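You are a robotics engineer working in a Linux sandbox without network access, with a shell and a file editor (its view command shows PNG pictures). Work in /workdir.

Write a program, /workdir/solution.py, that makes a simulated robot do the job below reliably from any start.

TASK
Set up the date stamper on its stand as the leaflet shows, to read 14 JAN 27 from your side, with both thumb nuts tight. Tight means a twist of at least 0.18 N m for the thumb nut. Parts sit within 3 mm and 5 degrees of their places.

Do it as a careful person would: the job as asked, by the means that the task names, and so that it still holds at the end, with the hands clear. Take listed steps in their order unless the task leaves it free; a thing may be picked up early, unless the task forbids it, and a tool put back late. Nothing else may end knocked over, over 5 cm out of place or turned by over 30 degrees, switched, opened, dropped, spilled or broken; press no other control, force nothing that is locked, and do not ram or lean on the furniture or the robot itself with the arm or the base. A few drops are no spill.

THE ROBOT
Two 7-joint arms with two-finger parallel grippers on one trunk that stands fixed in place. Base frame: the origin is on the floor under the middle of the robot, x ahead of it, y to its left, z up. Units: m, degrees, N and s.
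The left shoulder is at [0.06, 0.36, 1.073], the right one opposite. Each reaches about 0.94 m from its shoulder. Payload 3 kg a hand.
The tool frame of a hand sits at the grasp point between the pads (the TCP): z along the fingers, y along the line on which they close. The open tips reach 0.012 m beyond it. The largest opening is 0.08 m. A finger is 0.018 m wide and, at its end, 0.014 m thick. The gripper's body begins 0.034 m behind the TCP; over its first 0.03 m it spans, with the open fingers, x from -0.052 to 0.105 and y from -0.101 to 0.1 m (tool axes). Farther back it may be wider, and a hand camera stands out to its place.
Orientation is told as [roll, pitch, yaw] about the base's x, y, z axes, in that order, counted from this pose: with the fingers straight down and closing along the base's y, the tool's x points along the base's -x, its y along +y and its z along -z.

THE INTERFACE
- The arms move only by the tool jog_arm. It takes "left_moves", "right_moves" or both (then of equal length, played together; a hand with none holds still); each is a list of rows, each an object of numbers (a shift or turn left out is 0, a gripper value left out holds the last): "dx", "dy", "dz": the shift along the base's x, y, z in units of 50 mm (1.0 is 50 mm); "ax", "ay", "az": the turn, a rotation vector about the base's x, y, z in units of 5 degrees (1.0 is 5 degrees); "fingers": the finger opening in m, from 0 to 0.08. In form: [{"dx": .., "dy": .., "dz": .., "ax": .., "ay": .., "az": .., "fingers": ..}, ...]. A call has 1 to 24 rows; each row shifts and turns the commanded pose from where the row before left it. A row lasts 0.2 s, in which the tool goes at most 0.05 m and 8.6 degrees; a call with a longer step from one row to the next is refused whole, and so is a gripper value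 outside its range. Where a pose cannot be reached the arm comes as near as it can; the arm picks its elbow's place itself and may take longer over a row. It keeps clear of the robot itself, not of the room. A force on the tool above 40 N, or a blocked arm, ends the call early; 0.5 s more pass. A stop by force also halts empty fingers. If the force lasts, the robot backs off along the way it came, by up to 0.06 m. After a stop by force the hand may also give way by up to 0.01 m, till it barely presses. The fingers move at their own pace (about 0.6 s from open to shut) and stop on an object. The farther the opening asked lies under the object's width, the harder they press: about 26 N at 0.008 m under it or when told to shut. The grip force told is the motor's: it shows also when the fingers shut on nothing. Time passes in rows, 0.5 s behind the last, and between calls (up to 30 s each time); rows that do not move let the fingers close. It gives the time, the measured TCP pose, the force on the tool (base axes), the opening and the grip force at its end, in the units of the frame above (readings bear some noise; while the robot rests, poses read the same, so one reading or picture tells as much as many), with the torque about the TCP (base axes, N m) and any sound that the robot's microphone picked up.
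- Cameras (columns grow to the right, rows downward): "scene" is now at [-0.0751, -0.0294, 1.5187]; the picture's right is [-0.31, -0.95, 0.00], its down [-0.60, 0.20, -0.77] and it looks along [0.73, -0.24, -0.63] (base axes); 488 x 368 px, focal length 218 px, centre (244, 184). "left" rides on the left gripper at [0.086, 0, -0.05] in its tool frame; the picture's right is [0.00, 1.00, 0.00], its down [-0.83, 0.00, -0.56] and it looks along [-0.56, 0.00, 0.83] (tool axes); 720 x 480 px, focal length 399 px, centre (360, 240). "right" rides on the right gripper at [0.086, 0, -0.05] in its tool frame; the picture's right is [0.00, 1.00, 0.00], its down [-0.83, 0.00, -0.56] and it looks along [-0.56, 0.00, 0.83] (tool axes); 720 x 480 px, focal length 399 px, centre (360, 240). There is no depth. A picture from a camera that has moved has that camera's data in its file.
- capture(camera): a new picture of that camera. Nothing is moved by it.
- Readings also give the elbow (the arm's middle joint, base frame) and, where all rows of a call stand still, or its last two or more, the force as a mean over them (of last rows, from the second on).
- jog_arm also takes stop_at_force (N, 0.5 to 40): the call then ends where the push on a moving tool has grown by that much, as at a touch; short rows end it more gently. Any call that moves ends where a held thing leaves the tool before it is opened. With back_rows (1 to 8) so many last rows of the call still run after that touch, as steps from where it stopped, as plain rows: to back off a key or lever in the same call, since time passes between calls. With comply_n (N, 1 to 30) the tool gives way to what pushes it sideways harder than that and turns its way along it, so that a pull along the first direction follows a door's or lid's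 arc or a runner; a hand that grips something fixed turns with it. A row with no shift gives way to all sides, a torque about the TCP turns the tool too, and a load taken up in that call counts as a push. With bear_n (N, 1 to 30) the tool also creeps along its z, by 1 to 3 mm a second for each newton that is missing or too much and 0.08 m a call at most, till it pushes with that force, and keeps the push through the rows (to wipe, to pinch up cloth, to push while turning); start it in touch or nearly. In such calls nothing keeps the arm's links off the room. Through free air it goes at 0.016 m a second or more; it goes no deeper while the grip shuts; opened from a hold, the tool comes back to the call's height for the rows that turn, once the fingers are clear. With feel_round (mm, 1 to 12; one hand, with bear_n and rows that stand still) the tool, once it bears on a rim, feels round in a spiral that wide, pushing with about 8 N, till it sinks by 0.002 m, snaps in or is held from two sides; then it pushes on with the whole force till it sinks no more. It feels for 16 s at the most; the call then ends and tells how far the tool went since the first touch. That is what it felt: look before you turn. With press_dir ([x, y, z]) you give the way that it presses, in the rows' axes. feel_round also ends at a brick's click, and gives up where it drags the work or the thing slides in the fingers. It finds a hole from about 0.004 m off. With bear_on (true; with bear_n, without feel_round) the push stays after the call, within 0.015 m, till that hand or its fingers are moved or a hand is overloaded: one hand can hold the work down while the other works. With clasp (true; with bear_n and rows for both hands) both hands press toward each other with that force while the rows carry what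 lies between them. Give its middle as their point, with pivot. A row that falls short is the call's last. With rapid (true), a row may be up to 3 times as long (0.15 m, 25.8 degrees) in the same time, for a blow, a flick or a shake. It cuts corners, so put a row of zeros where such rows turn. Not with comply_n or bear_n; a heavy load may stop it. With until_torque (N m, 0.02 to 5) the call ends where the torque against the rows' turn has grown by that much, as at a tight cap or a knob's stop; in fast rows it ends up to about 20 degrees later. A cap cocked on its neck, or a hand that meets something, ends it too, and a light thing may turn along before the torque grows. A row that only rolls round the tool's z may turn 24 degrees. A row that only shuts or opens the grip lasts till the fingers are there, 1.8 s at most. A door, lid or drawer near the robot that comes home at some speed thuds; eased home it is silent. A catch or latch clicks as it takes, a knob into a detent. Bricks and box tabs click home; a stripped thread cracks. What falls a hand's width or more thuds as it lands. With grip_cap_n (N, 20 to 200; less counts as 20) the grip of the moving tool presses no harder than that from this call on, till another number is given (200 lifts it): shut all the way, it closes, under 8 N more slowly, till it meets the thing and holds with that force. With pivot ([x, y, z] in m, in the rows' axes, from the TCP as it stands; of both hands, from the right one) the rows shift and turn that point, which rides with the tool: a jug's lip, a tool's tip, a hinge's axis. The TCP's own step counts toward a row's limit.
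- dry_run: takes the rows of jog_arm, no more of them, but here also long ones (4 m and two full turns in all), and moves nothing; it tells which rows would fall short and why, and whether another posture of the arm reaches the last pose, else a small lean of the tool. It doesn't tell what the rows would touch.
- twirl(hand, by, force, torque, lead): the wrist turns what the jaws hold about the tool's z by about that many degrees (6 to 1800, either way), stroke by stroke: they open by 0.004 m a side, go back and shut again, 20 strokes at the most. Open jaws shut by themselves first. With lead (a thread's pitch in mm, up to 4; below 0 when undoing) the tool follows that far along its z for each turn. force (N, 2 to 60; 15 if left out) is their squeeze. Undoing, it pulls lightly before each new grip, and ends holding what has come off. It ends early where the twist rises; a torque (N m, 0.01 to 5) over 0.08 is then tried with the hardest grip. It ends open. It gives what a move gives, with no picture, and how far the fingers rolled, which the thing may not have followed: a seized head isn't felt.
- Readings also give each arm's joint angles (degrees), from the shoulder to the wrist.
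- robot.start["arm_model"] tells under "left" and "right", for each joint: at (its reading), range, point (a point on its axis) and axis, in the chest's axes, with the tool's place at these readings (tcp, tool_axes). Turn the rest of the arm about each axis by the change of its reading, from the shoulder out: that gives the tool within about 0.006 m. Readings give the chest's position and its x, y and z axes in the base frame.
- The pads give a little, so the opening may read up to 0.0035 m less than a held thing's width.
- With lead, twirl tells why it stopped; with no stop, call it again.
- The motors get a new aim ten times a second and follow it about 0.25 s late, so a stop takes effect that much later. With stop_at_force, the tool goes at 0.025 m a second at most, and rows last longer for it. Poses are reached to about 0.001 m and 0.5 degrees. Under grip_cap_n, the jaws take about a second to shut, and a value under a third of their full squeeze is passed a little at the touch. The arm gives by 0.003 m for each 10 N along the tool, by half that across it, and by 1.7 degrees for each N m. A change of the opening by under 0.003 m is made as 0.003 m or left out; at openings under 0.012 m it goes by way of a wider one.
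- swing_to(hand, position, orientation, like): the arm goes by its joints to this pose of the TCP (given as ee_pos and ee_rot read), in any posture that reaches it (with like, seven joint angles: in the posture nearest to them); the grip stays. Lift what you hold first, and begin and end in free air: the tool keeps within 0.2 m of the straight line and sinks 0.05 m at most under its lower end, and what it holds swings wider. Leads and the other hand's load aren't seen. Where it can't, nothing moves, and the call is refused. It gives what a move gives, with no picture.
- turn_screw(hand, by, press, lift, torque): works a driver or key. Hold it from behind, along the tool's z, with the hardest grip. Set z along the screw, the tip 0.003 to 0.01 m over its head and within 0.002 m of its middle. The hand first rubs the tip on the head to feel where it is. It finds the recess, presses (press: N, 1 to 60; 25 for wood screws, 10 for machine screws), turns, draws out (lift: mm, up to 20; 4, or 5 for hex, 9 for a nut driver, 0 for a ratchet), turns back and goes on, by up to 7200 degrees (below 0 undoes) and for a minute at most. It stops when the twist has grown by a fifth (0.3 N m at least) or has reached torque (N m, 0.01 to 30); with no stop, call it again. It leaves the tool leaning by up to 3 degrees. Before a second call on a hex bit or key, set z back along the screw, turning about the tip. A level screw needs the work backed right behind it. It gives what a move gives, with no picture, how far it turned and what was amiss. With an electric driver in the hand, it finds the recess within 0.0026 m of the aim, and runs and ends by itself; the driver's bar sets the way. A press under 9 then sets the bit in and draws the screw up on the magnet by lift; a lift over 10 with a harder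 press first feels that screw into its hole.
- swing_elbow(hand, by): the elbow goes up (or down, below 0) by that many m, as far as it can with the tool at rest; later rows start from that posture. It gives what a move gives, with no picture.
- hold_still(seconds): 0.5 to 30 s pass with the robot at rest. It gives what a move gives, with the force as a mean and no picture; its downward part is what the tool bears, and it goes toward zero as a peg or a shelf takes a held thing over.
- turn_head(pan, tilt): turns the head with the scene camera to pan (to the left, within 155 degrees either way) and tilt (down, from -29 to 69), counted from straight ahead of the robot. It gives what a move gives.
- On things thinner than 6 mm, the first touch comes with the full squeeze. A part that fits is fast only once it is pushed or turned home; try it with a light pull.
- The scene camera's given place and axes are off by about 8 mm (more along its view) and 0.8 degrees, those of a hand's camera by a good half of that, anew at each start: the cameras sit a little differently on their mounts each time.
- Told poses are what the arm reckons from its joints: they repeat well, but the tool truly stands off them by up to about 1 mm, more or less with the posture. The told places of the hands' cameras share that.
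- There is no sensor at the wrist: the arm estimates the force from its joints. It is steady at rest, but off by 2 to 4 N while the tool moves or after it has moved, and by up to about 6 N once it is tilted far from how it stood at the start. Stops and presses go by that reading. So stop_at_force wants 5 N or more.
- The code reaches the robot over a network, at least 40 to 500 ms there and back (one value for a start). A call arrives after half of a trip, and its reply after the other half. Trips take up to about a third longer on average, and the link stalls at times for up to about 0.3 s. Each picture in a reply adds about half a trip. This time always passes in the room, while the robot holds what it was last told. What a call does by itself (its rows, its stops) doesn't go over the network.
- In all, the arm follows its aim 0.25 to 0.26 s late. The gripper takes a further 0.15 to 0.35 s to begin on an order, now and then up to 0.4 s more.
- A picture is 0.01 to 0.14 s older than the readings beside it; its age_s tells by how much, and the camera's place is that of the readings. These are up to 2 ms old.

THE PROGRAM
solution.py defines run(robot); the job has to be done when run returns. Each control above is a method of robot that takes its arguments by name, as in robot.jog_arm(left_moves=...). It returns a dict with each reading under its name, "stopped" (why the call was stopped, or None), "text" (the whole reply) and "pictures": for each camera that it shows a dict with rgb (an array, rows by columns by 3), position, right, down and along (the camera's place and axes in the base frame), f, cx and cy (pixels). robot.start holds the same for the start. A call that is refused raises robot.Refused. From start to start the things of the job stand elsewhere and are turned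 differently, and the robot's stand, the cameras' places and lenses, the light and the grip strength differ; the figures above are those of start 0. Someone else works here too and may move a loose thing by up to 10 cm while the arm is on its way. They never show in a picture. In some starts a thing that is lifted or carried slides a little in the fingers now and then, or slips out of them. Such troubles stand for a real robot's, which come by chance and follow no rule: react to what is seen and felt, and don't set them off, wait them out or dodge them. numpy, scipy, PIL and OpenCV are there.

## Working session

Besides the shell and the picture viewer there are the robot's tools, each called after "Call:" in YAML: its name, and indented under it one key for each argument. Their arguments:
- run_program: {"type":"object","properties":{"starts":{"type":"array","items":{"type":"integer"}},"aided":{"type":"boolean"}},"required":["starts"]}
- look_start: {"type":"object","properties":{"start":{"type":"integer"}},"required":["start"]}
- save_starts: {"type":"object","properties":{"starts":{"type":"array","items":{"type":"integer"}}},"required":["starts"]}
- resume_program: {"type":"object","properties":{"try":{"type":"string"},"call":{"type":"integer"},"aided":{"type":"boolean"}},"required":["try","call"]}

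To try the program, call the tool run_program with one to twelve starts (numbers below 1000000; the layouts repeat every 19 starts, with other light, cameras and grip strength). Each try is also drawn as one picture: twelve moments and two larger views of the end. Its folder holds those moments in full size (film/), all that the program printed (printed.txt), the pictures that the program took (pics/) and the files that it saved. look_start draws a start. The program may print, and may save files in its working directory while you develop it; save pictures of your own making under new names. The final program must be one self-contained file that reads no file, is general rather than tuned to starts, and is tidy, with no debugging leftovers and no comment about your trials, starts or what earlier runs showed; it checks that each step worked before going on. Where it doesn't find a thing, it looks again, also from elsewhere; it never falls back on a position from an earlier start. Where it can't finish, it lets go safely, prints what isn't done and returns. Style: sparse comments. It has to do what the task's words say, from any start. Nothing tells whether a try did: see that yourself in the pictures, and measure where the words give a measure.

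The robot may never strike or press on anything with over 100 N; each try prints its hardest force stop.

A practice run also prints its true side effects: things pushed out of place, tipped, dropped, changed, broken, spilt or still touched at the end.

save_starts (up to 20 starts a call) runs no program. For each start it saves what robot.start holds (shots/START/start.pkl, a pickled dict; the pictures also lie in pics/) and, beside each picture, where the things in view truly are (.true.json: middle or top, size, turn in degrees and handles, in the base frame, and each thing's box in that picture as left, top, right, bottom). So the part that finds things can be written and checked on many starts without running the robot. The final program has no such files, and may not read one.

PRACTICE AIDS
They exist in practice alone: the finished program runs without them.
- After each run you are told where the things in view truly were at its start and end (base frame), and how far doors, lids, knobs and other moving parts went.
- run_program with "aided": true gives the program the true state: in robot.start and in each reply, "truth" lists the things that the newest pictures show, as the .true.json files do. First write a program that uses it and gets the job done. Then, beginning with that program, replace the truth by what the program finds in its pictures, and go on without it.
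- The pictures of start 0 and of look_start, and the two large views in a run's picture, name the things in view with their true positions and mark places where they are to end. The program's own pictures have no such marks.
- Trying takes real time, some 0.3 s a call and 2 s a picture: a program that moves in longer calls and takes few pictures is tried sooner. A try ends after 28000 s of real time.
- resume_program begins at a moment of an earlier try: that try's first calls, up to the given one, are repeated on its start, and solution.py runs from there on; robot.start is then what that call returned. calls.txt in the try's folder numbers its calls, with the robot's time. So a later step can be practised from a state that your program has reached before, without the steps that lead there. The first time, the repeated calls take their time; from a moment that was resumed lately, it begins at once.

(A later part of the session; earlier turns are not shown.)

View /workdir/work/scenes.png

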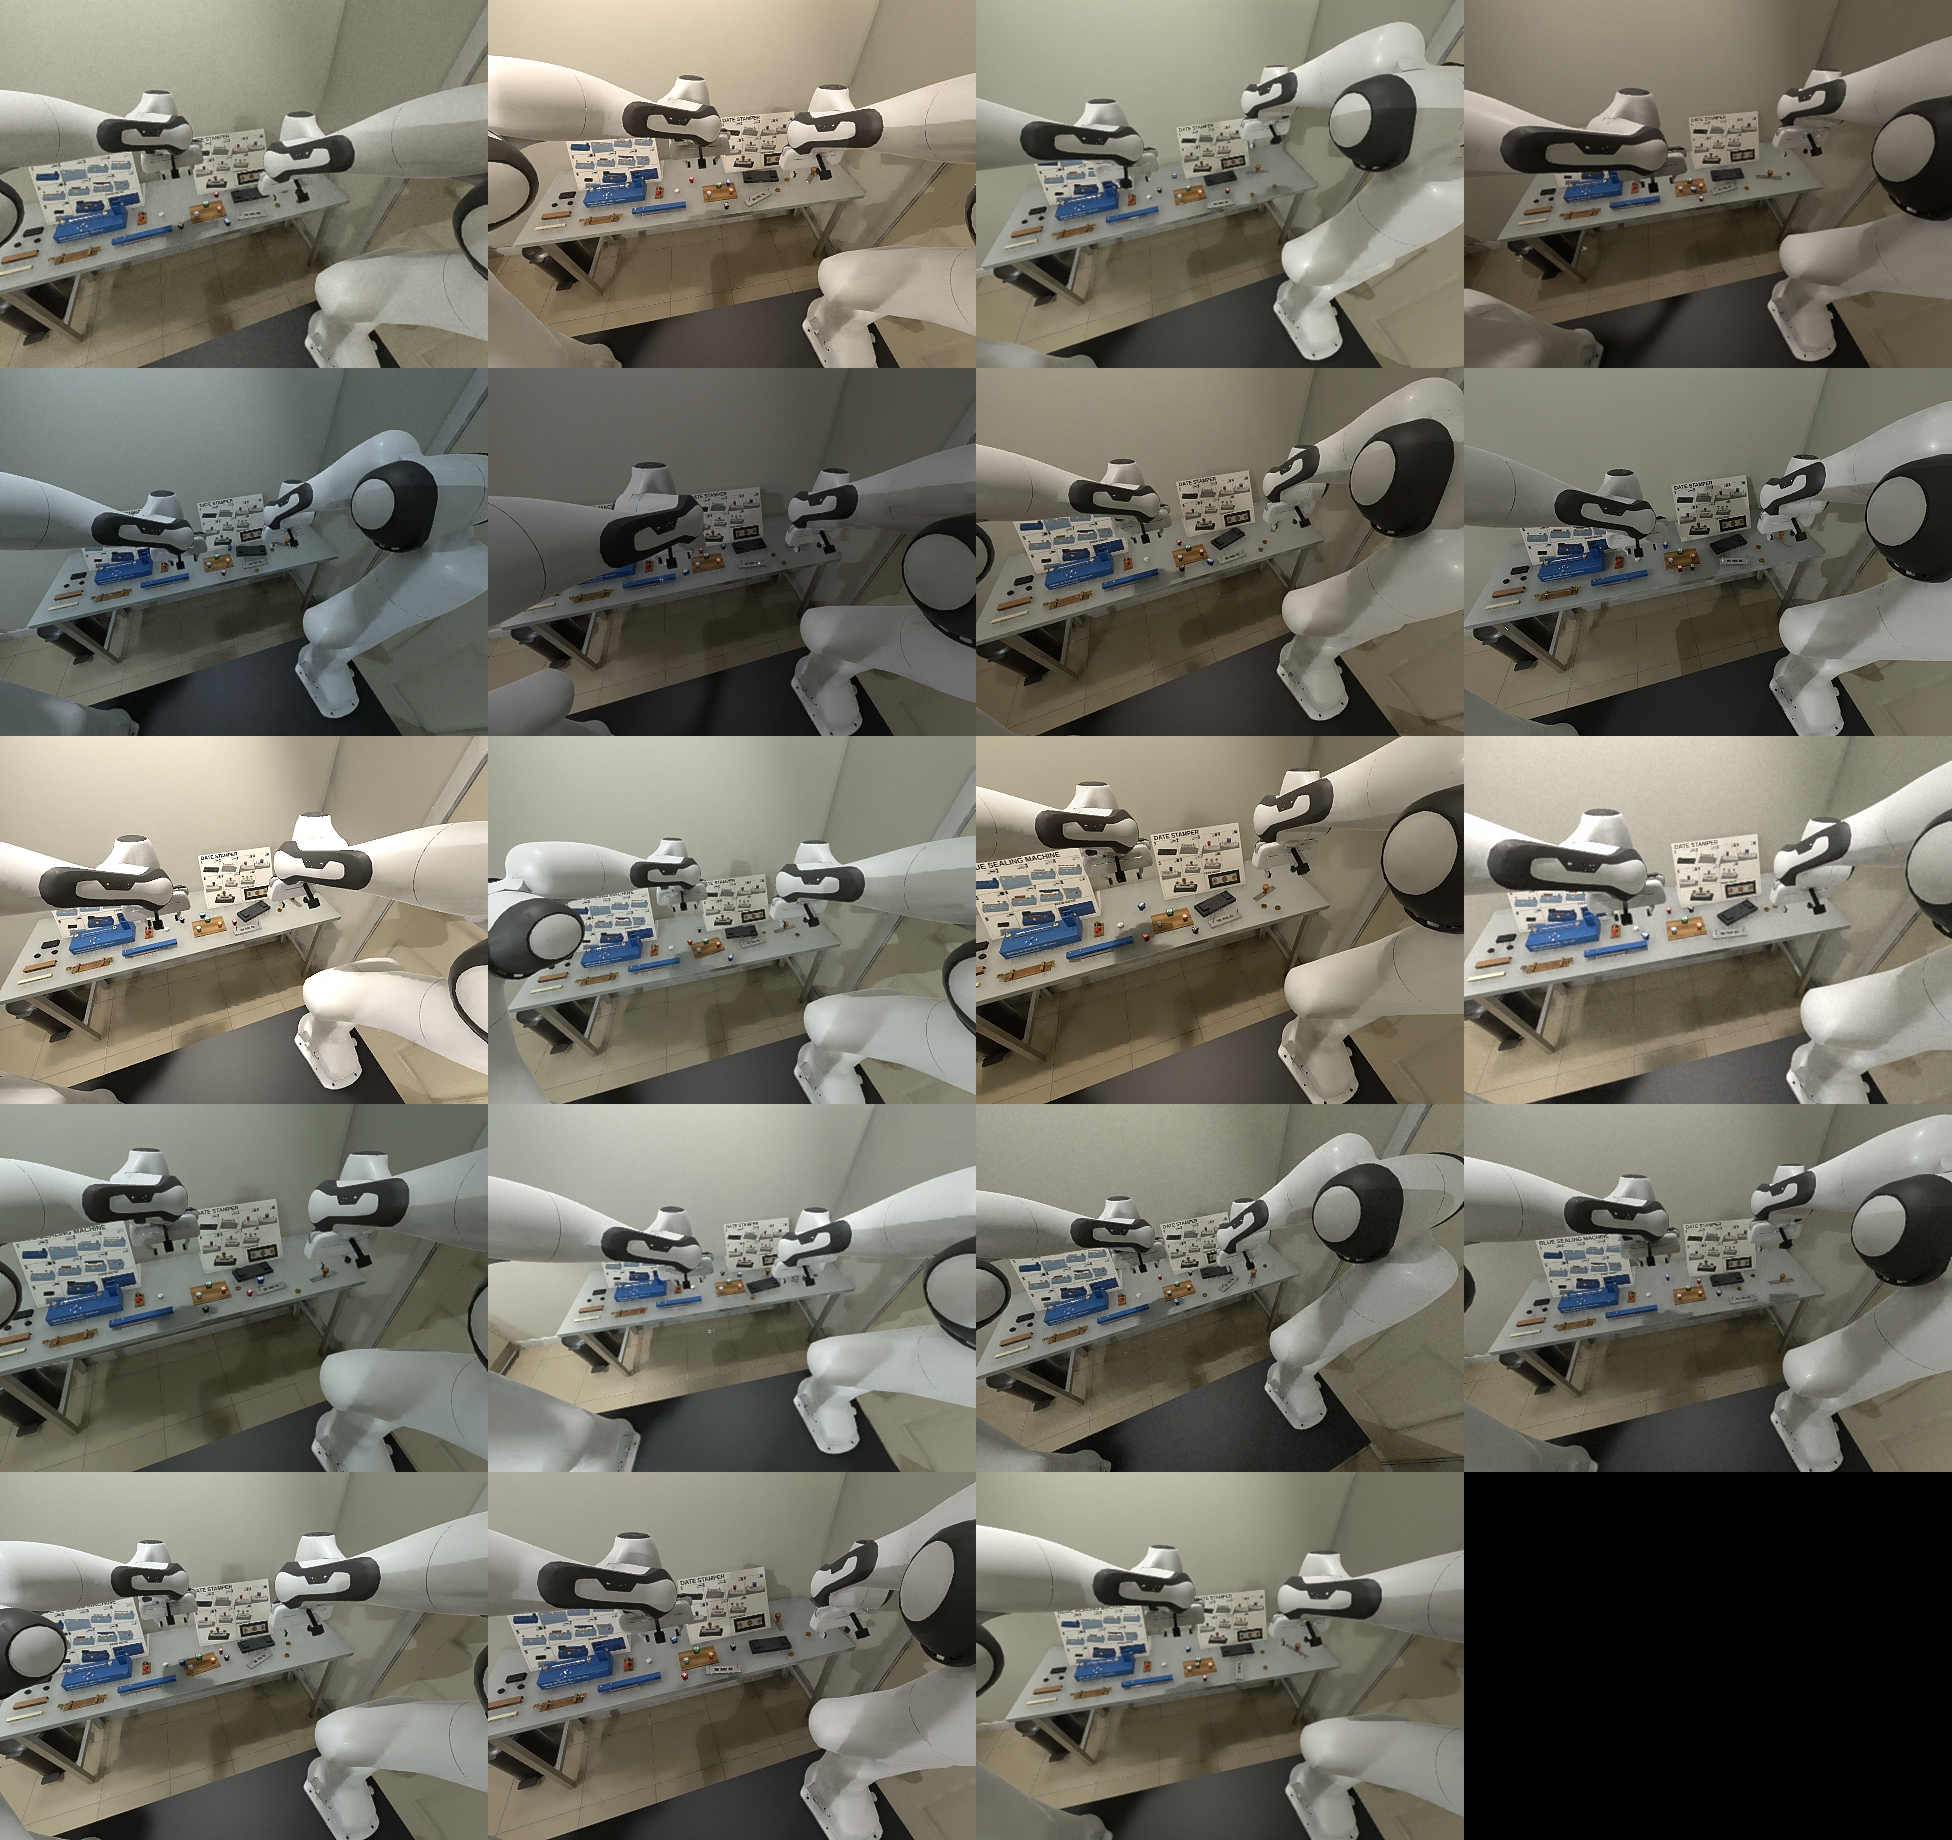

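```bash
cd /workdir && grep -v -E 'timer|pressing|hinge|pin rest' work/layouts.txt | sed -E 's/\[0\.[0-9]+, 0\.[0-9]+, 0\.0[0-9]+\] //; s/^(--- [0-9]+).*/\1/' | awk '/^---/{printf "\n%s:",$2; next} {gsub(/stamp |type |thumb | block/,""); gsub(/ +/," "); printf "%s;",$0}' | sed 's/0\././g; s/, /,/g'
```

```text
0: stand [.744,-.331,.747] -93.0 0; frame [.605,-.297,.752] -98.0 0; month [.589,-.167,.745] 14.0 0; day [.79,-.163,.745] 52.0 0; year [.633,.037,.745] 15.0 0; handle [.751,-.576,.757] -56.0 0; nut [.619,-.559,.736] 52.0 0; nut [.626,-.442,.736] -9.0 0; year [.672,-.04,.753] -9.0 0; month [.727,-.095,.753] -9.0 0; day [.672,-.15,.753] -9.0 0; board [.7,-.095,.734] -9.0 0;
1: stand [.769,-.331,.747] -97.0 0; frame [.622,-.281,.752] -67.0 0; month [.737,-.147,.753] -8.0 0; day [.802,.042,.745] -13.0 0; year [.588,-.113,.745] 1.0 0; handle [.741,-.625,.757] -45.0 0; nut [.657,-.393,.736] -105.0 0; nut [.725,-.469,.736] -35.0 0; year [.673,-.04,.753] -9.0 0; day [.673,-.15,.753] -9.0 0; month [.728,-.095,.753] -9.0 0; board [.7,-.095,.734] -9.0 0;
2: stand [.771,-.296,.747] -9.0 0; frame [.578,-.24,.752] -95.0 0; month [.868,-.036,.745] -104.0 0; day [.65,-.301,.745] 41.0 0; year [.768,.061,.745] 7.0 0; handle [.772,-.541,.757] -98.0 0; nut [.592,-.426,.736] 7.0 0; nut [.615,-.578,.736] -44.0 0; year [.672,-.04,.753] -9.0 0; month [.727,-.095,.753] -9.0 0; board [.7,-.095,.734] -9.0 0; day [.672,-.15,.753] -9.0 0;
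3: stand [.744,-.316,.747] -94.0 0; frame [.638,-.273,.752] -81.0 0; month [.649,-.102,.753] 52.0 0; day [.586,-.133,.745] 15.0 0; year [.818,-.032,.745] 169.0 0; handle [.682,-.554,.757] 74.0 0; nut [.618,-.393,.736] -85.0 0; nut [.681,-.675,.736] -15.0 0; year [.667,-.036,.753] -9.0 0; day [.667,-.146,.753] -9.0 0;
4: stand [.734,-.314,.747] -102.0 0; frame [.625,-.305,.752] -9.0 0; month [.794,-.189,.745] -23.0 83; day [.598,-.11,.745] -41.0 0; year [.788,.026,.745] 49.0 0; handle [.733,-.556,.757] -125.0 0; nut [.572,-.294,.736] 39.0 0; nut [.711,-.448,.736] -56.0 0; year [.672,-.04,.753] -9.0 0; day [.672,-.15,.753] -9.0 0; board [.7,-.095,.734] -9.0 0; month [.727,-.095,.753] -9.0 0;
5: stand [.766,-.354,.747] -88.0 0; frame [.625,-.323,.752] -97.0 0; month [.646,.024,.745] 113.0 0; day [.788,-.072,.745] -88.0 0; year [.789,-.204,.745] -137.0 0; handle [.71,-.638,.757] -94.0 0; nut [.663,-.463,.736] 103.0 0; nut [.59,-.493,.736] 165.0 0; year [.672,-.04,.753] -9.0 0;
6: stand [.741,-.374,.747] 11.0 0; frame [.601,-.338,.752] -86.0 0; month [.602,-.222,.745] 36.0 0; day [.796,-.111,.745] -16.0 0; year [.612,-.084,.745] -131.0 0; handle [.765,-.688,.757] 138.0 0; nut [.644,-.551,.736] -89.0 0; nut [.598,-.5,.736] 168.0 0; year [.672,-.09,.753] -9.0 0; month [.727,-.145,.753] -9.0 0; board [.7,-.145,.734] -9.0 0; day [.672,-.2,.753] -9.0 0;
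7: stand [.736,-.358,.747] -78.0 0; frame [.606,-.346,.752] 78.0 0; month [.806,-.029,.745] -29.0 0; day [.62,-.075,.745] 91.0 0; year [.614,-.135,.745] -16.0 0; handle [.717,-.657,.757] 17.0 0; nut [.581,-.482,.736] -7.0 0; nut [.675,-.506,.736] -169.0 0; year [.672,-.04,.753] -9.0 0; month [.727,-.095,.753] -9.0 0; board [.7,-.095,.734] -9.0 0; day [.672,-.15,.753] -9.0 0;
8: stand [.733,-.363,.747] -7.0 0; frame [.613,-.284,.752] -89.0 0; month [.777,-.078,.745] 79.0 0; day [.672,-.23,.745] 8.0 0; year [.776,.036,.745] 36.0 0; handle [.768,-.63,.757] -166.0 0; nut [.699,-.51,.736] 44.0 0; nut [.749,-.542,.736] 77.0 0; year [.672,-.04,.753] -9.0 0; day [.672,-.15,.753] -9.0 0; board [.7,-.095,.734] -9.0 0; month [.727,-.095,.753] -9.0 0;
9: stand [.771,-.293,.747] -95.0 0; frame [.671,-.336,.752] 97.0 0; month [.585,-.183,.745] 141.0 0; day [.744,.014,.753] -46.0 0; year [.845,-.049,.745] -169.0 0; handle [.744,-.57,.757] -8.0 0; nut [.737,-.428,.736] -13.0 0; nut [.67,-.615,.736] -6.0 0; year [.666,-.028,.753] -8.0 0; month [.729,-.073,.753] -8.0 0; day [.685,-.137,.753] -8.0 0; board [.702,-.078,.734] -8.0 0;
10: stand [.731,-.31,.747] -73.0 0; frame [.621,-.318,.752] -83.0 0; month [.822,.018,.745] -44.0 0; day [.624,.025,.745] 102.0 0; year [.596,-.174,.745] -136.0 0; handle [.73,-.57,.757] -67.0 0; nut [.641,-.52,.736] -57.0 0; nut [.609,-.574,.736] 176.0 0; year [.672,-.04,.753] -9.0 0; month [.727,-.095,.753] -9.0 0; board [.7,-.095,.734] -9.0 0; day [.672,-.15,.753] -9.0 0;
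11: stand [.737,-.348,.747] -67.0 0; frame [.617,-.273,.752] -95.0 0; month [.678,.081,.745] -139.0 0; day [.819,-.035,.745] 169.0 0; year [.803,-.138,.745] -44.0 0; handle [.814,-.645,.757] -136.0 0; nut [.729,-.491,.736] -16.0 0; nut [.744,-.543,.736] 5.0 0; year [.672,-.04,.753] -9.0 0; day [.672,-.15,.753] -9.0 0; board [.7,-.095,.734] -9.0 0; month [.727,-.095,.753] -9.0 0;
12: stand [.82,-.373,.747] -84.0 0; frame [.684,-.413,.752] -86.0 0; month [.742,-.384,.745] 85.0 0; day [.677,-.307,.745] -145.0 0; year [.643,-.103,.745] -58.0 0; handle [.687,-.694,.757] 97.0 0; nut [.733,-.272,.736] -17.0 0; nut [.628,-.522,.736] -159.0 0; year [.722,-.09,.753] -9.0 0; month [.777,-.145,.753] -9.0 0; day [.722,-.2,.753] -9.0 0; board [.75,-.145,.734] -9.0 0;
13: stand [.673,-.345,.747] -82.0 0; frame [.735,-.584,.752] 149.0 0; month [.789,-.225,.745] -101.0 0; day [.819,.001,.745] -151.0 0; year [.823,-.121,.745] -142.0 0; handle [.765,-.401,.757] -96.0 0; nut [.588,-.256,.736] -93.0 0; nut [.696,-.696,.736] -37.0 0; year [.672,-.09,.753] -9.0 0; day [.672,-.2,.753] -9.0 0; board [.7,-.145,.734] -9.0 0; month [.727,-.145,.753] -9.0 0;
14: stand [.756,-.347,.747] -98.0 0; frame [.635,-.381,.752] 118.0 0; month [.603,-.062,.745] 9.0 0; day [.836,-.016,.745] -11.0 0; year [.8,-.194,.745] 137.0 0; handle [.634,-.537,.757] -4.0 0; nut [.603,-.219,.736] 19.0 0; nut [.688,-.657,.736] -53.0 0; year [.672,-.04,.753] -9.0 0; month [.727,-.095,.753] -9.0 0; board [.7,-.095,.734] -9.0 0; day [.672,-.15,.753] -9.0 0;
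15: stand [.768,-.326,.747] -9.0 0; frame [.6,-.367,.752] -91.0 0; month [.855,.009,.745] 9.0 0; day [.781,-.166,.745] 146.0 0; year [.661,-.251,.745] -59.0 0; handle [.692,-.635,.757] 89.0 0; nut [.679,-.373,.736] 9.0 0; nut [.769,-.49,.736] -19.0 0; year [.672,-.04,.753] -9.0 0; month [.727,-.095,.753] -9.0 0; day [.672,-.15,.753] -9.0 0; board [.7,-.095,.734] -9.0 0;
16: stand [.751,-.354,.747] -87.0 0; frame [.64,-.333,.752] 114.0 0; month [.713,.037,.753] 99.0 0; day [.747,-.159,.745] 179.0 0; year [.69,-.176,.745] -54.0 0; handle [.913,-.577,.757] -118.0 0; nut [.625,-.476,.736] -84.0 0; nut [.708,-.523,.736] -63.0 0; year [.665,.003,.753] -82.0 0; month [.727,-.043,.753] -82.0 0; day [.681,-.106,.753] -82.0 0; board [.7,-.047,.734] -82.0 0;
17: stand [.673,-.436,.747] 83.0 0; frame [.589,-.185,.752] 76.0 0; month [.84,-.006,.745] -7.0 0; day [.595,-.019,.745] -55.0 0; year [.703,-.263,.745] 17.0 0; handle [.84,-.553,.757] -6.0 0; nut [.589,-.506,.736] 154.0 0; nut [.692,-.653,.736] -111.0 0; year [.672,-.04,.753] -9.0 0; day [.672,-.15,.753] -9.0 0; month [.727,-.095,.753] -9.0 0; board [.7,-.095,.734] -9.0 0;
18: stand [.776,-.299,.747] -92.0 0; frame [.633,-.271,.752] 165.0 0; month [.831,-.019,.745] 101.0 0; day [.594,-.081,.745] 94.0 0; year [.681,-.056,.753] -86.0 0; handle [.709,-.641,.757] 28.0 0; nut [.611,-.411,.736] -31.0 0; nut [.734,-.44,.736] 51.0 0; year [.663,-.011,.753] -88.0 0; day [.667,-.121,.753] -88.0 0; month [.72,-.065,.753] -88.0 0; board [.693,-.065,.734] -88.0 0;
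```

```bash
cd /workdir && cat > work/base.py <<'EOF'
import numpy as np, cv2, pickle
from scipy.spatial.transform import Rotation as Rot

R0 = np.diag([-1.0, 1.0, -1.0])
def rpy(r, p, y):
    return Rot.from_euler('xyz', [r, p, y], degrees=True).as_matrix() @ R0

class Arm:
    def __init__(s, robot, side):
        s.r, s.side = robot, side
        s.take(robot.start)
    def take(s, rep):
        s.rep = rep
        s.p = np.array(rep[s.side + '_ee_pos'], float)
        s.R = rpy(*rep[s.side + '_ee_rot'])
        return rep
    def go(s, p=None, R=None, fingers=None, step=0.045, **kw):
        p = s.p if p is None else np.array(p, float)
        R = s.R if R is None else R
        d = p - s.p
        rv = Rot.from_matrix(R @ s.R.T).as_rotvec(degrees=True)
        n = int(max(1, np.ceil(np.linalg.norm(d) / step), np.ceil(np.linalg.norm(rv) / 8)))
        row = dict(zip(['dx','dy','dz','ax','ay','az'], map(float, np.r_[d / n / 0.05, rv / n / 5])))
        if fingers is not None: row['fingers'] = fingers
        while n > 0:
            rep = s.take(s.r.jog_arm(**{s.side + '_moves': [row] * min(n, 24)}, **kw))
            n -= 24
            if rep['stopped']:
                print('stopped', rep['stopped']); break
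        return rep
    def snap(s, name):
        rep = s.r.capture(camera=s.side)
        pic = rep['pictures'][s.side]
        pickle.dump(dict(pic=pic, p=s.p, R=s.R, truth=rep.get('truth')), open(name + '.pkl', 'wb'))
        return pic
EOF
cat work/base.py > solution.py; cat >> solution.py <<'EOF'

def run(robot):
    a = Arm(robot, 'right')
    print(robot.start.get('truth'))
    rep = a.go([0.62, -0.33, 1.0], rpy(0, -30, 0))
    print(rep['text']); print(rep.keys()); print(rep['pictures'].keys() if 'pictures' in rep else None)
    a.snap('l0')
    a.go([0.78, -0.25, 0.95], rpy(0, -30, 0)); a.snap('l1')
    a.go([0.78, -0.42, 0.95], rpy(0, -30, 0)); a.snap('l2')
    a.go([0.78, -0.42, 0.86], rpy(0, -30, 0)); a.snap('l3')
    rep = a.go([0.78, -0.25, 0.86], rpy(0, -30, 0)); a.snap('l4')
    print(rep['text'])
    print(robot.capture(camera='right')['text'])
EOF
```

```text
(no output)
```

Call:
run_program:
  starts: [0]
  aided: true

```text
start 0: the program ran to its end; ended at 10 s after 11 calls; force stops 0; side effects: none; picture: runs/002_start0/film.png
truly, at the start (base frame, m): stamp stand middle [0.744, -0.331, 0.747], turned -93.0 degrees; type frame middle [0.605, -0.297, 0.752], turned -98.0 degrees; month block middle [0.589, -0.167, 0.745], turned 14.0 degrees; day block middle [0.79, -0.163, 0.745], turned 52.0 degrees; year block middle [0.633, 0.037, 0.745], turned 150.0 degrees; stamp handle middle [0.751, -0.576, 0.757], turned -56.0 degrees; thumb nut middle [0.619, -0.559, 0.736], turned 52.0 degrees; thumb nut middle [0.626, -0.442, 0.736], turned -9.0 degrees; year block middle [0.672, -0.04, 0.753], turned -90.0 degrees; month block middle [0.727, -0.095, 0.753], turned -90.0 degrees; day block middle [0.672, -0.15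, 0.753], turned -90.0 degrees; type board middle [0.7, -0.095, 0.734], turned -90.0 degrees; timer knob middle [0.74, 0.12, 0.738], turned -55.0 degrees; pressing arm middle [0.625, 0.196, 0.751], turned -90.0 degrees; hinge pin middle [0.749, 0.21, 0.755], turned -90.0 degrees; pin rest middle [0.749, 0.21, 0.743], turned -90.0 degrees
truly, at the end (base frame, m): stamp stand middle [0.744, -0.331, 0.747], turned -93.0 degrees; type frame middle [0.605, -0.297, 0.752], turned -98.0 degrees; month block middle [0.589, -0.167, 0.745], turned 14.0 degrees; day block middle [0.79, -0.163, 0.745], turned 52.0 degrees; year block middle [0.633, 0.037, 0.745], turned 150.0 degrees; stamp handle middle [0.751, -0.576, 0.757], turned -56.0 degrees; leaflet middle [0.924, -0.28, 0.863], turned -91.0 degrees; day block middle [0.672, -0.15, 0.753], turned -90.0 degrees; month block middle [0.727, -0.095, 0.753], turned -90.0 degrees; type board middle [0.7, -0.095, 0.734], turned -90.0 degrees; year block middle [0.672, -0.04, 0.753], turned -90.0 degrees; timer knob middle [0.74, 0.12, 0.738], turned -55.0 degrees; pressing arm middle [0.625, 0.196, 0.751], turned -90.0 degrees; hinge pin middle [0.749, 0.21, 0.755], turned -90.0 degrees; pin rest middle [0.749, 0.21, 0.743], turned -90.0 degrees
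[0.73, 0.746]}, {'name': 'pressing arm', 'centre': [0.625, 0.196, 0.751], 'size': [0.242, 0.026, 0.042], 'yaw': -90.0, 'tilt': 0, 'foot_top_z': [0.73, 0.772]}, {'name': 'hinge pin', 'centre': [0.749, 0.21, 0.755], 'size': [0.016, 0.064, 0.016], 'yaw': -90.0, 'tilt': 9, 'foot_top_z': [0.746, 0.764]}, {'name': 'pin rest', 'centre': [0.749, 0.21, 0.743], 'size': [0.04, 0.075, 0.027], 'yaw': -90.0, 'tilt': 0, 'foot_top_z': [0.73, 0.757]}]
clock: 1.6
left_ee_pos: [0.6018, 0.0021, 1.0546]
left_ee_rot: [0.0, 0.0, 0.0]
left_force: [-0.7, 1.0, 0.1]
left_wrist_torque: [-0.03, -0.02, -0.09]
left_grip_width: 0.0799
left_finger_force: 0.0
left_joint angles: [28.1, 18.6, 6.1, 96.2, -2.1, 65.3, 34.8]
left_elbow: [0.2132, 0.2681, 1.346]
right_ee_pos: [0.6193, -0.3299, 1.001]
right_ee_rot: [-0.1, -29.7, 0.3]
right_force: [-0.5, -1.6, -1.3]
right_wrist_torque: [0.17, -0.09, -0.04]
right_grip_width: 0.0799
right_finger_force: 0.1
right_joint angles: [-3.6, -0.3, 5.9, 142.3, -7.3, 8.3, 9.0]
right_elbow: [0.141, -0.357, 1.389]
right joints allow a turn about the tool's z of: [110.0, -210.0]
chest position: [-0.0004, -0.0002, 1.0729]
chest axes: [[1.0, 0.0, 0.0003], [0.0, 1.0, -0.0001], [-0.0003, 0.0001, 1.0]]
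head pan, tilt: [-18.3, 39.3]
dict_keys(['stopped', 'text', 'clock', 'left_ee_pos', 'left_ee_rot', 'left_force', 'left_wrist_torque', 'left_grip_width', 'left_finger_force', 'left_joint angles', 'left_elbow', 'right_ee_pos', 'right_ee_rot', 'right_force', 'right_wrist_torque', 'right_grip_width', 'right_finger_force', 'right_joint angles', 'right_elbow', "right joints allow a turn about the tool's z of", 'chest position', 'chest axes', 'head pan, tilt', 'truth', 'pictures'])
dict_keys([])
clock: 9.6
left_ee_pos: [0.6022, 0.0022, 1.0543]
left_ee_rot: [0.0, 0.0, 0.0]
left_force: [-1.1, 0.3, 0.5]
left_wrist_torque: [-0.11, -0.18, -0.04]
left_grip_width: 0.0799
left_finger_force: 0.0
left_joint angles: [28.1, 18.6, 6.1, 96.2, -2.1, 65.4, 34.8]
left_elbow: [0.2132, 0.2681, 1.346]
right_ee_pos: [0.7806, -0.2508, 0.8602]
right_ee_rot: [-0.3, -30.0, 0.3]
right_force: [1.4, -1.7, -0.5]
right_wrist_torque: [0.24, 0.05, 0.07]
right_grip_width: 0.0799
right_finger_force: 0.0
right_joint angles: [13.4, 39.4, -6.1, 105.8, -11.6, 5.5, 20.8]
right_elbow: [0.3189, -0.3069, 1.2649]
right joints allow a turn about the tool's z of: [140.0, -270.0]
chest position: [0.0, -0.0002, 1.0729]
chest axes: [[1.0, 0.0, 0.0], [0.0, 1.0, -0.0001], [0.0, 0.0001, 1.0]]
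head pan, tilt: [-18.3, 39.3]
taken
```

```bash
cd /workdir && ls runs/002_start0 runs/002_start0/pics; cat runs/002_start0/calls.txt | cut -c1-200; python3 -c "
import cv2,pickle,numpy as np
ims=[pickle.load(open(f'runs/002_start0/l{i}.pkl','rb'))['pic']['rgb'][::-1,::-1,::-1] for i in range(5)]
cv2.imwrite('work/v0.png',cv2.resize(ims[0],None,fx=2,fy=2,interpolation=cv2.INTER_CUBIC))
cv2.imwrite('work/v1.png',np.vstack([np.hstack(ims[1:3]),np.hstack([ims[4],ims[3]])]))
"
```

```text
runs/002_start0:
calls.txt
film
film.png
l0.pkl
l1.pkl
l2.pkl
l3.pkl
l4.pkl
pics
printed.txt
solution.py

runs/002_start0/pics:
000_left.json
000_left.png
000_right.json
000_right.png
000_scene.json
000_scene.png
002_right.json
002_right.png
004_right.json
004_right.png
007_right.json
007_right.png
009_right.json
009_right.png
011_right.json
011_right.png
012_right.json
012_right.png
1 1.6 s jog_arm
2 1.8 s capture
3 3.7 s jog_arm
4 3.9 s capture
5 5.5 s jog_arm
6 5.7 s capture
7 7.1 s jog_arm
8 7.3 s capture
9 9.6 s jog_arm
10 9.9 s capture
11 10.2 s capture
```

View /workdir/work/v0.png

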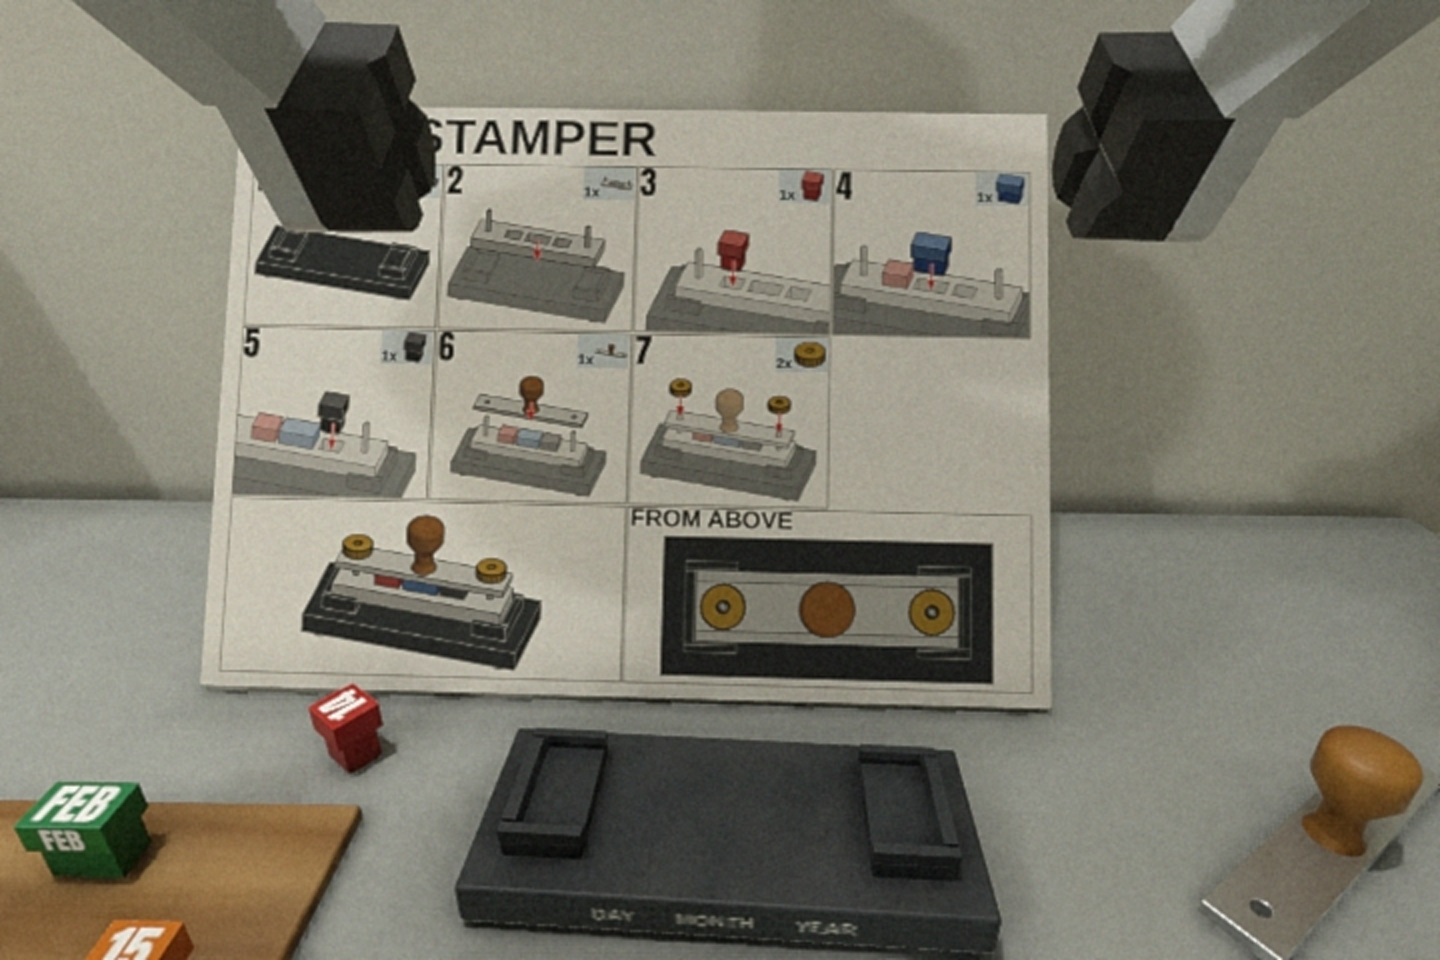

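View /workdir/work/v1.png

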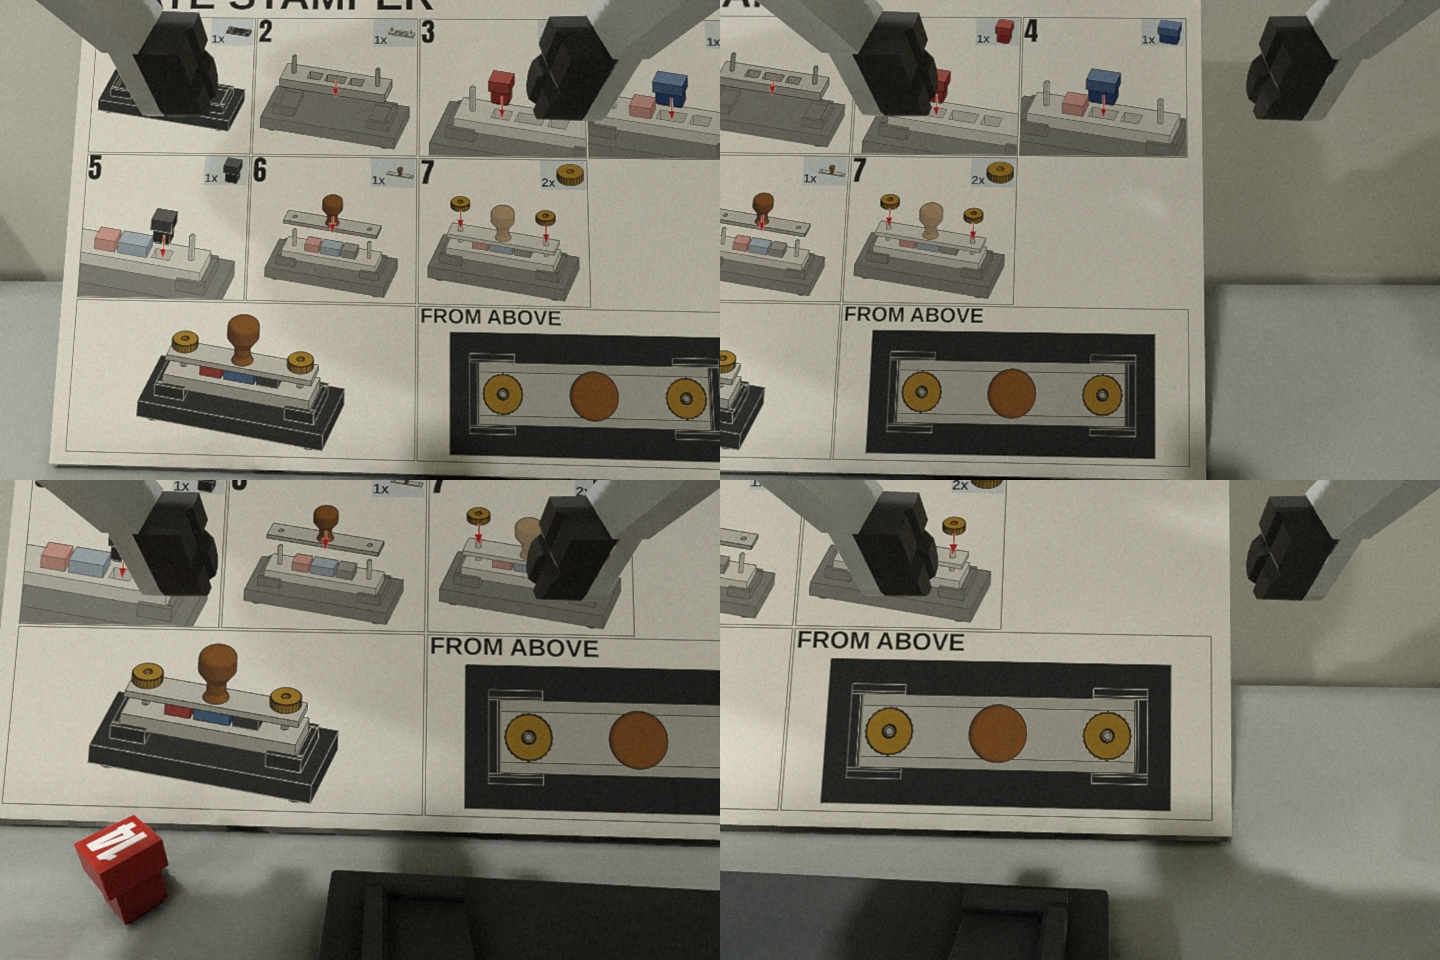

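Call:
look_start:
  start: 17

```text
clock: 0.0
left_ee_pos: [0.5189, 0.0147, 1.0422]
left_ee_rot: [0.1, 0.0, 0.0]
left_force: [0.0, 0.0, 0.0]
left_wrist_torque: [0.0, 0.0, 0.0]
left_grip_width: 0.0799
left_finger_force: 0.0
left_joint angles: [31.0, 6.1, 6.2, 115.3, -0.9, 58.7, 37.5]
left_elbow: [0.154, 0.293, 1.3781]
right_ee_pos: [0.4123, -0.5302, 1.0014]
right_ee_rot: [0.1, 0.0, 0.0]
right_force: [0.0, 0.0, 0.0]
right_wrist_torque: [0.0, 0.0, 0.0]
right_grip_width: 0.0799
right_finger_force: 0.0
right_joint angles: [-27.5, -21.9, 1.7, 152.7, 0.9, 49.2, -26.5]
right_elbow: [0.024, -0.339, 1.397]
chest position: [-0.0, 0.0001, 1.0727]
chest axes: [[1.0, 0.0, 0.0], [0.0, 1.0, 0.0], [0.0, 0.0, 1.0]]
head pan, tilt: [-17.2, 45.0]
pictures: runs/003_start17/pics/000_scene.png, runs/003_start17/pics/000_right.png, runs/003_start17/pics/000_left.png
```

```bash
cd /workdir && grep -E 'stamp stand|type frame|handle' work/layouts.txt | awk '{printf "%s %s | ", $2, $(NF-1)} NR%3==0{print ""}'; cat runs/002_start0/printed.txt | head -c 300
```

```text
stand -93.0 | frame -98.0 | handle -56.0 | 
stand -97.0 | frame -67.0 | handle -45.0 | 
stand -90.0 | frame -95.0 | handle -98.0 | 
stand -94.0 | frame -81.0 | handle 74.0 | 
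stand -102.0 | frame -90.0 | handle -125.0 | 
stand -88.0 | frame -97.0 | handle -94.0 | 
stand 110.0 | frame -86.0 | handle 138.0 | 
stand -78.0 | frame 78.0 | handle 17.0 | 
stand -70.0 | frame -89.0 | handle -166.0 | 
stand -95.0 | frame 97.0 | handle -80.0 | 
stand -73.0 | frame -83.0 | handle -67.0 | 
stand -67.0 | frame -95.0 | handle -136.0 | 
stand -84.0 | frame -86.0 | handle 97.0 | 
stand -82.0 | frame 149.0 | handle -96.0 | 
stand -98.0 | frame 118.0 | handle -40.0 | 
stand -90.0 | frame -91.0 | handle 89.0 | 
stand -87.0 | frame 114.0 | handle -118.0 | 
stand 83.0 | frame 76.0 | handle -6.0 | 
stand -92.0 | frame 165.0 | handle 28.0 | 
[{'name': 'stamp stand', 'centre': [0.744, -0.331, 0.747], 'size': [0.19, 0.08, 0.035], 'yaw': -93.0, 'tilt': 0, 'foot_top_z': [0.73, 0.765]}, {'name': 'type frame', 'centre': [0.605, -0.297, 0.752], 'size': [0.15, 0.04, 0.044], 'yaw': -98.0, 'tilt': 0, 'foot_top_z': [0.73, 0.774]}, {'name': 'month 
```

View /workdir/runs/003_start17/pics/000_right.png

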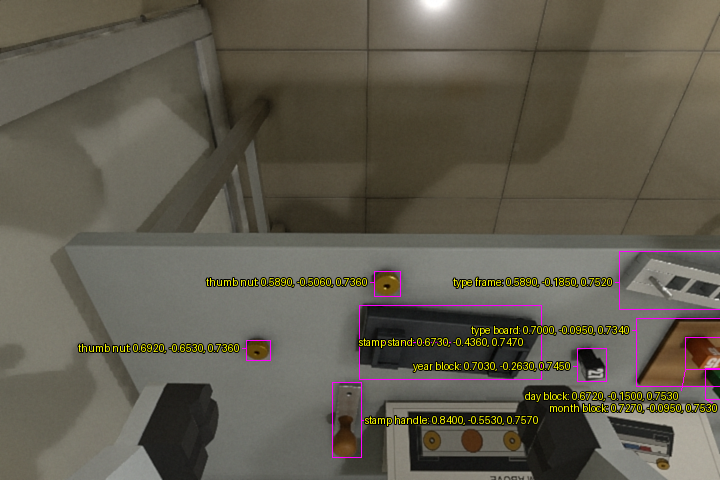

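```bash
cd /workdir && python3 -c "
import cv2,numpy as np
ims=[cv2.imread(f'shots/{i}/pics/000_right.png')[::-1,::-1][:330] for i in [6,17,13,4,12,16]]
cv2.imwrite('work/v1.png',np.vstack([np.hstack(ims[r*2:r*2+2]) for r in range(3)]))
"
```

```text
(no output)
```

View /workdir/work/v1.png

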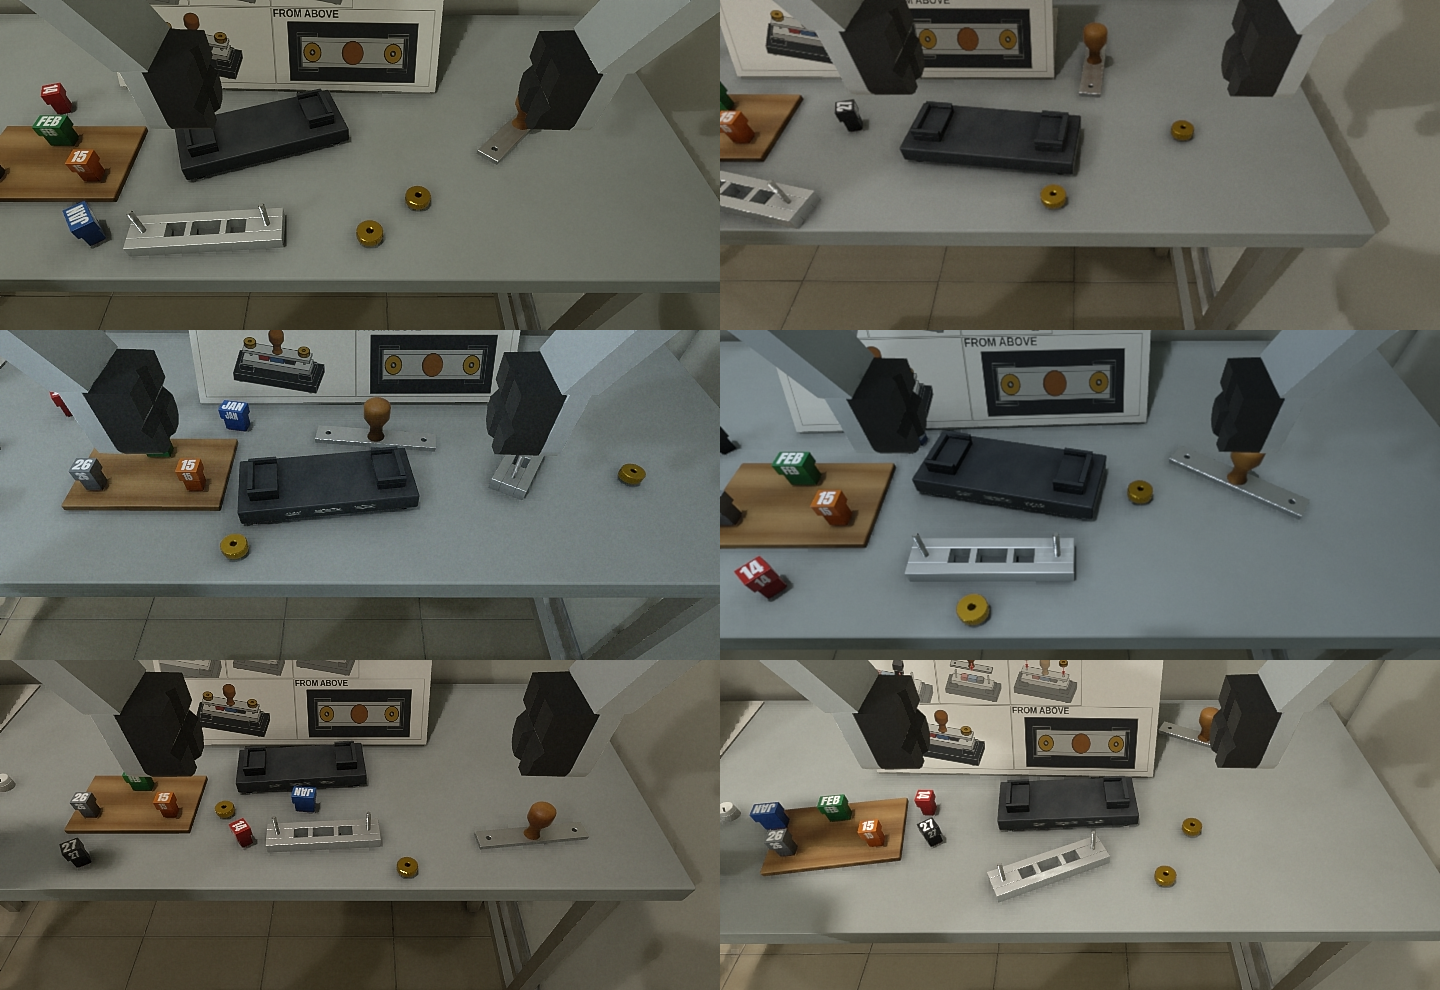

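```bash
cd /workdir && cat work/base.py > solution.py; cat >> solution.py <<'EOF'

def run(robot):
    a = Arm(robot, 'right'); l = Arm(robot, 'left')
    l.go([0.40, 0.40, 1.10])
    a.take(l.rep)
    print(robot.dry_run(right_moves=[dict(dx=9.0, dy=6.0, dz=-5)])['text'])
    r = robot.dry_run(right_moves=[dict(dx=3.0, dy=1.0, dz=-4), dict(az=30), dict(az=20)]); print(r.keys(), r['text'])
    k = 0
    def view(p, yaw, pitch=0, f=None):
        nonlocal k
        a.go(p, rpy(0, pitch, yaw), fingers=f); a.snap('v%02d' % k); print(k, p, yaw, a.p.round(4), a.rep['right_ee_rot'], a.rep['right_joint angles']); k += 1
    for yaw in (0, -70, 70, 150): view([0.66, -0.30, 0.95], yaw)
    for yaw in (170, 82, -8): view([0.605, -0.297, 0.82], yaw)
    view([0.64, -0.297, 0.83], -8, 25)
    view([0.61, -0.24, 0.80], -8)
    for yaw in (-76, 14, 104, 150): view([0.589, -0.167, 0.79], yaw)
    view([0.589, -0.167, 0.85], 0)
    view([0.744, -0.331, 0.82], 0)
    view([0.744, -0.27, 0.79], 0)
    view([0.744, -0.30, 0.82], 60)
    view([0.744, -0.36, 0.82], -60)
    view([0.75, -0.331, 0.85], 0, 20)
    view([0.751, -0.576, 0.85], 34)
    view([0.751, -0.576, 0.80], 34)
    view([0.751, -0.576, 0.83], -56)
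    view([0.619, -0.559, 0.80], 0)
    view([0.619, -0.559, 0.765], 0)
    view([0.619, -0.559, 0.765], 90)
    view([0.66, -0.559, 0.79], 0, 25)
    view([0.62, -0.5, 0.9], 0, 0, 0.04)
    view([0.62, -0.45, 0.9], 0, 0, 0.0)
EOF
```

```text
(no output)
```

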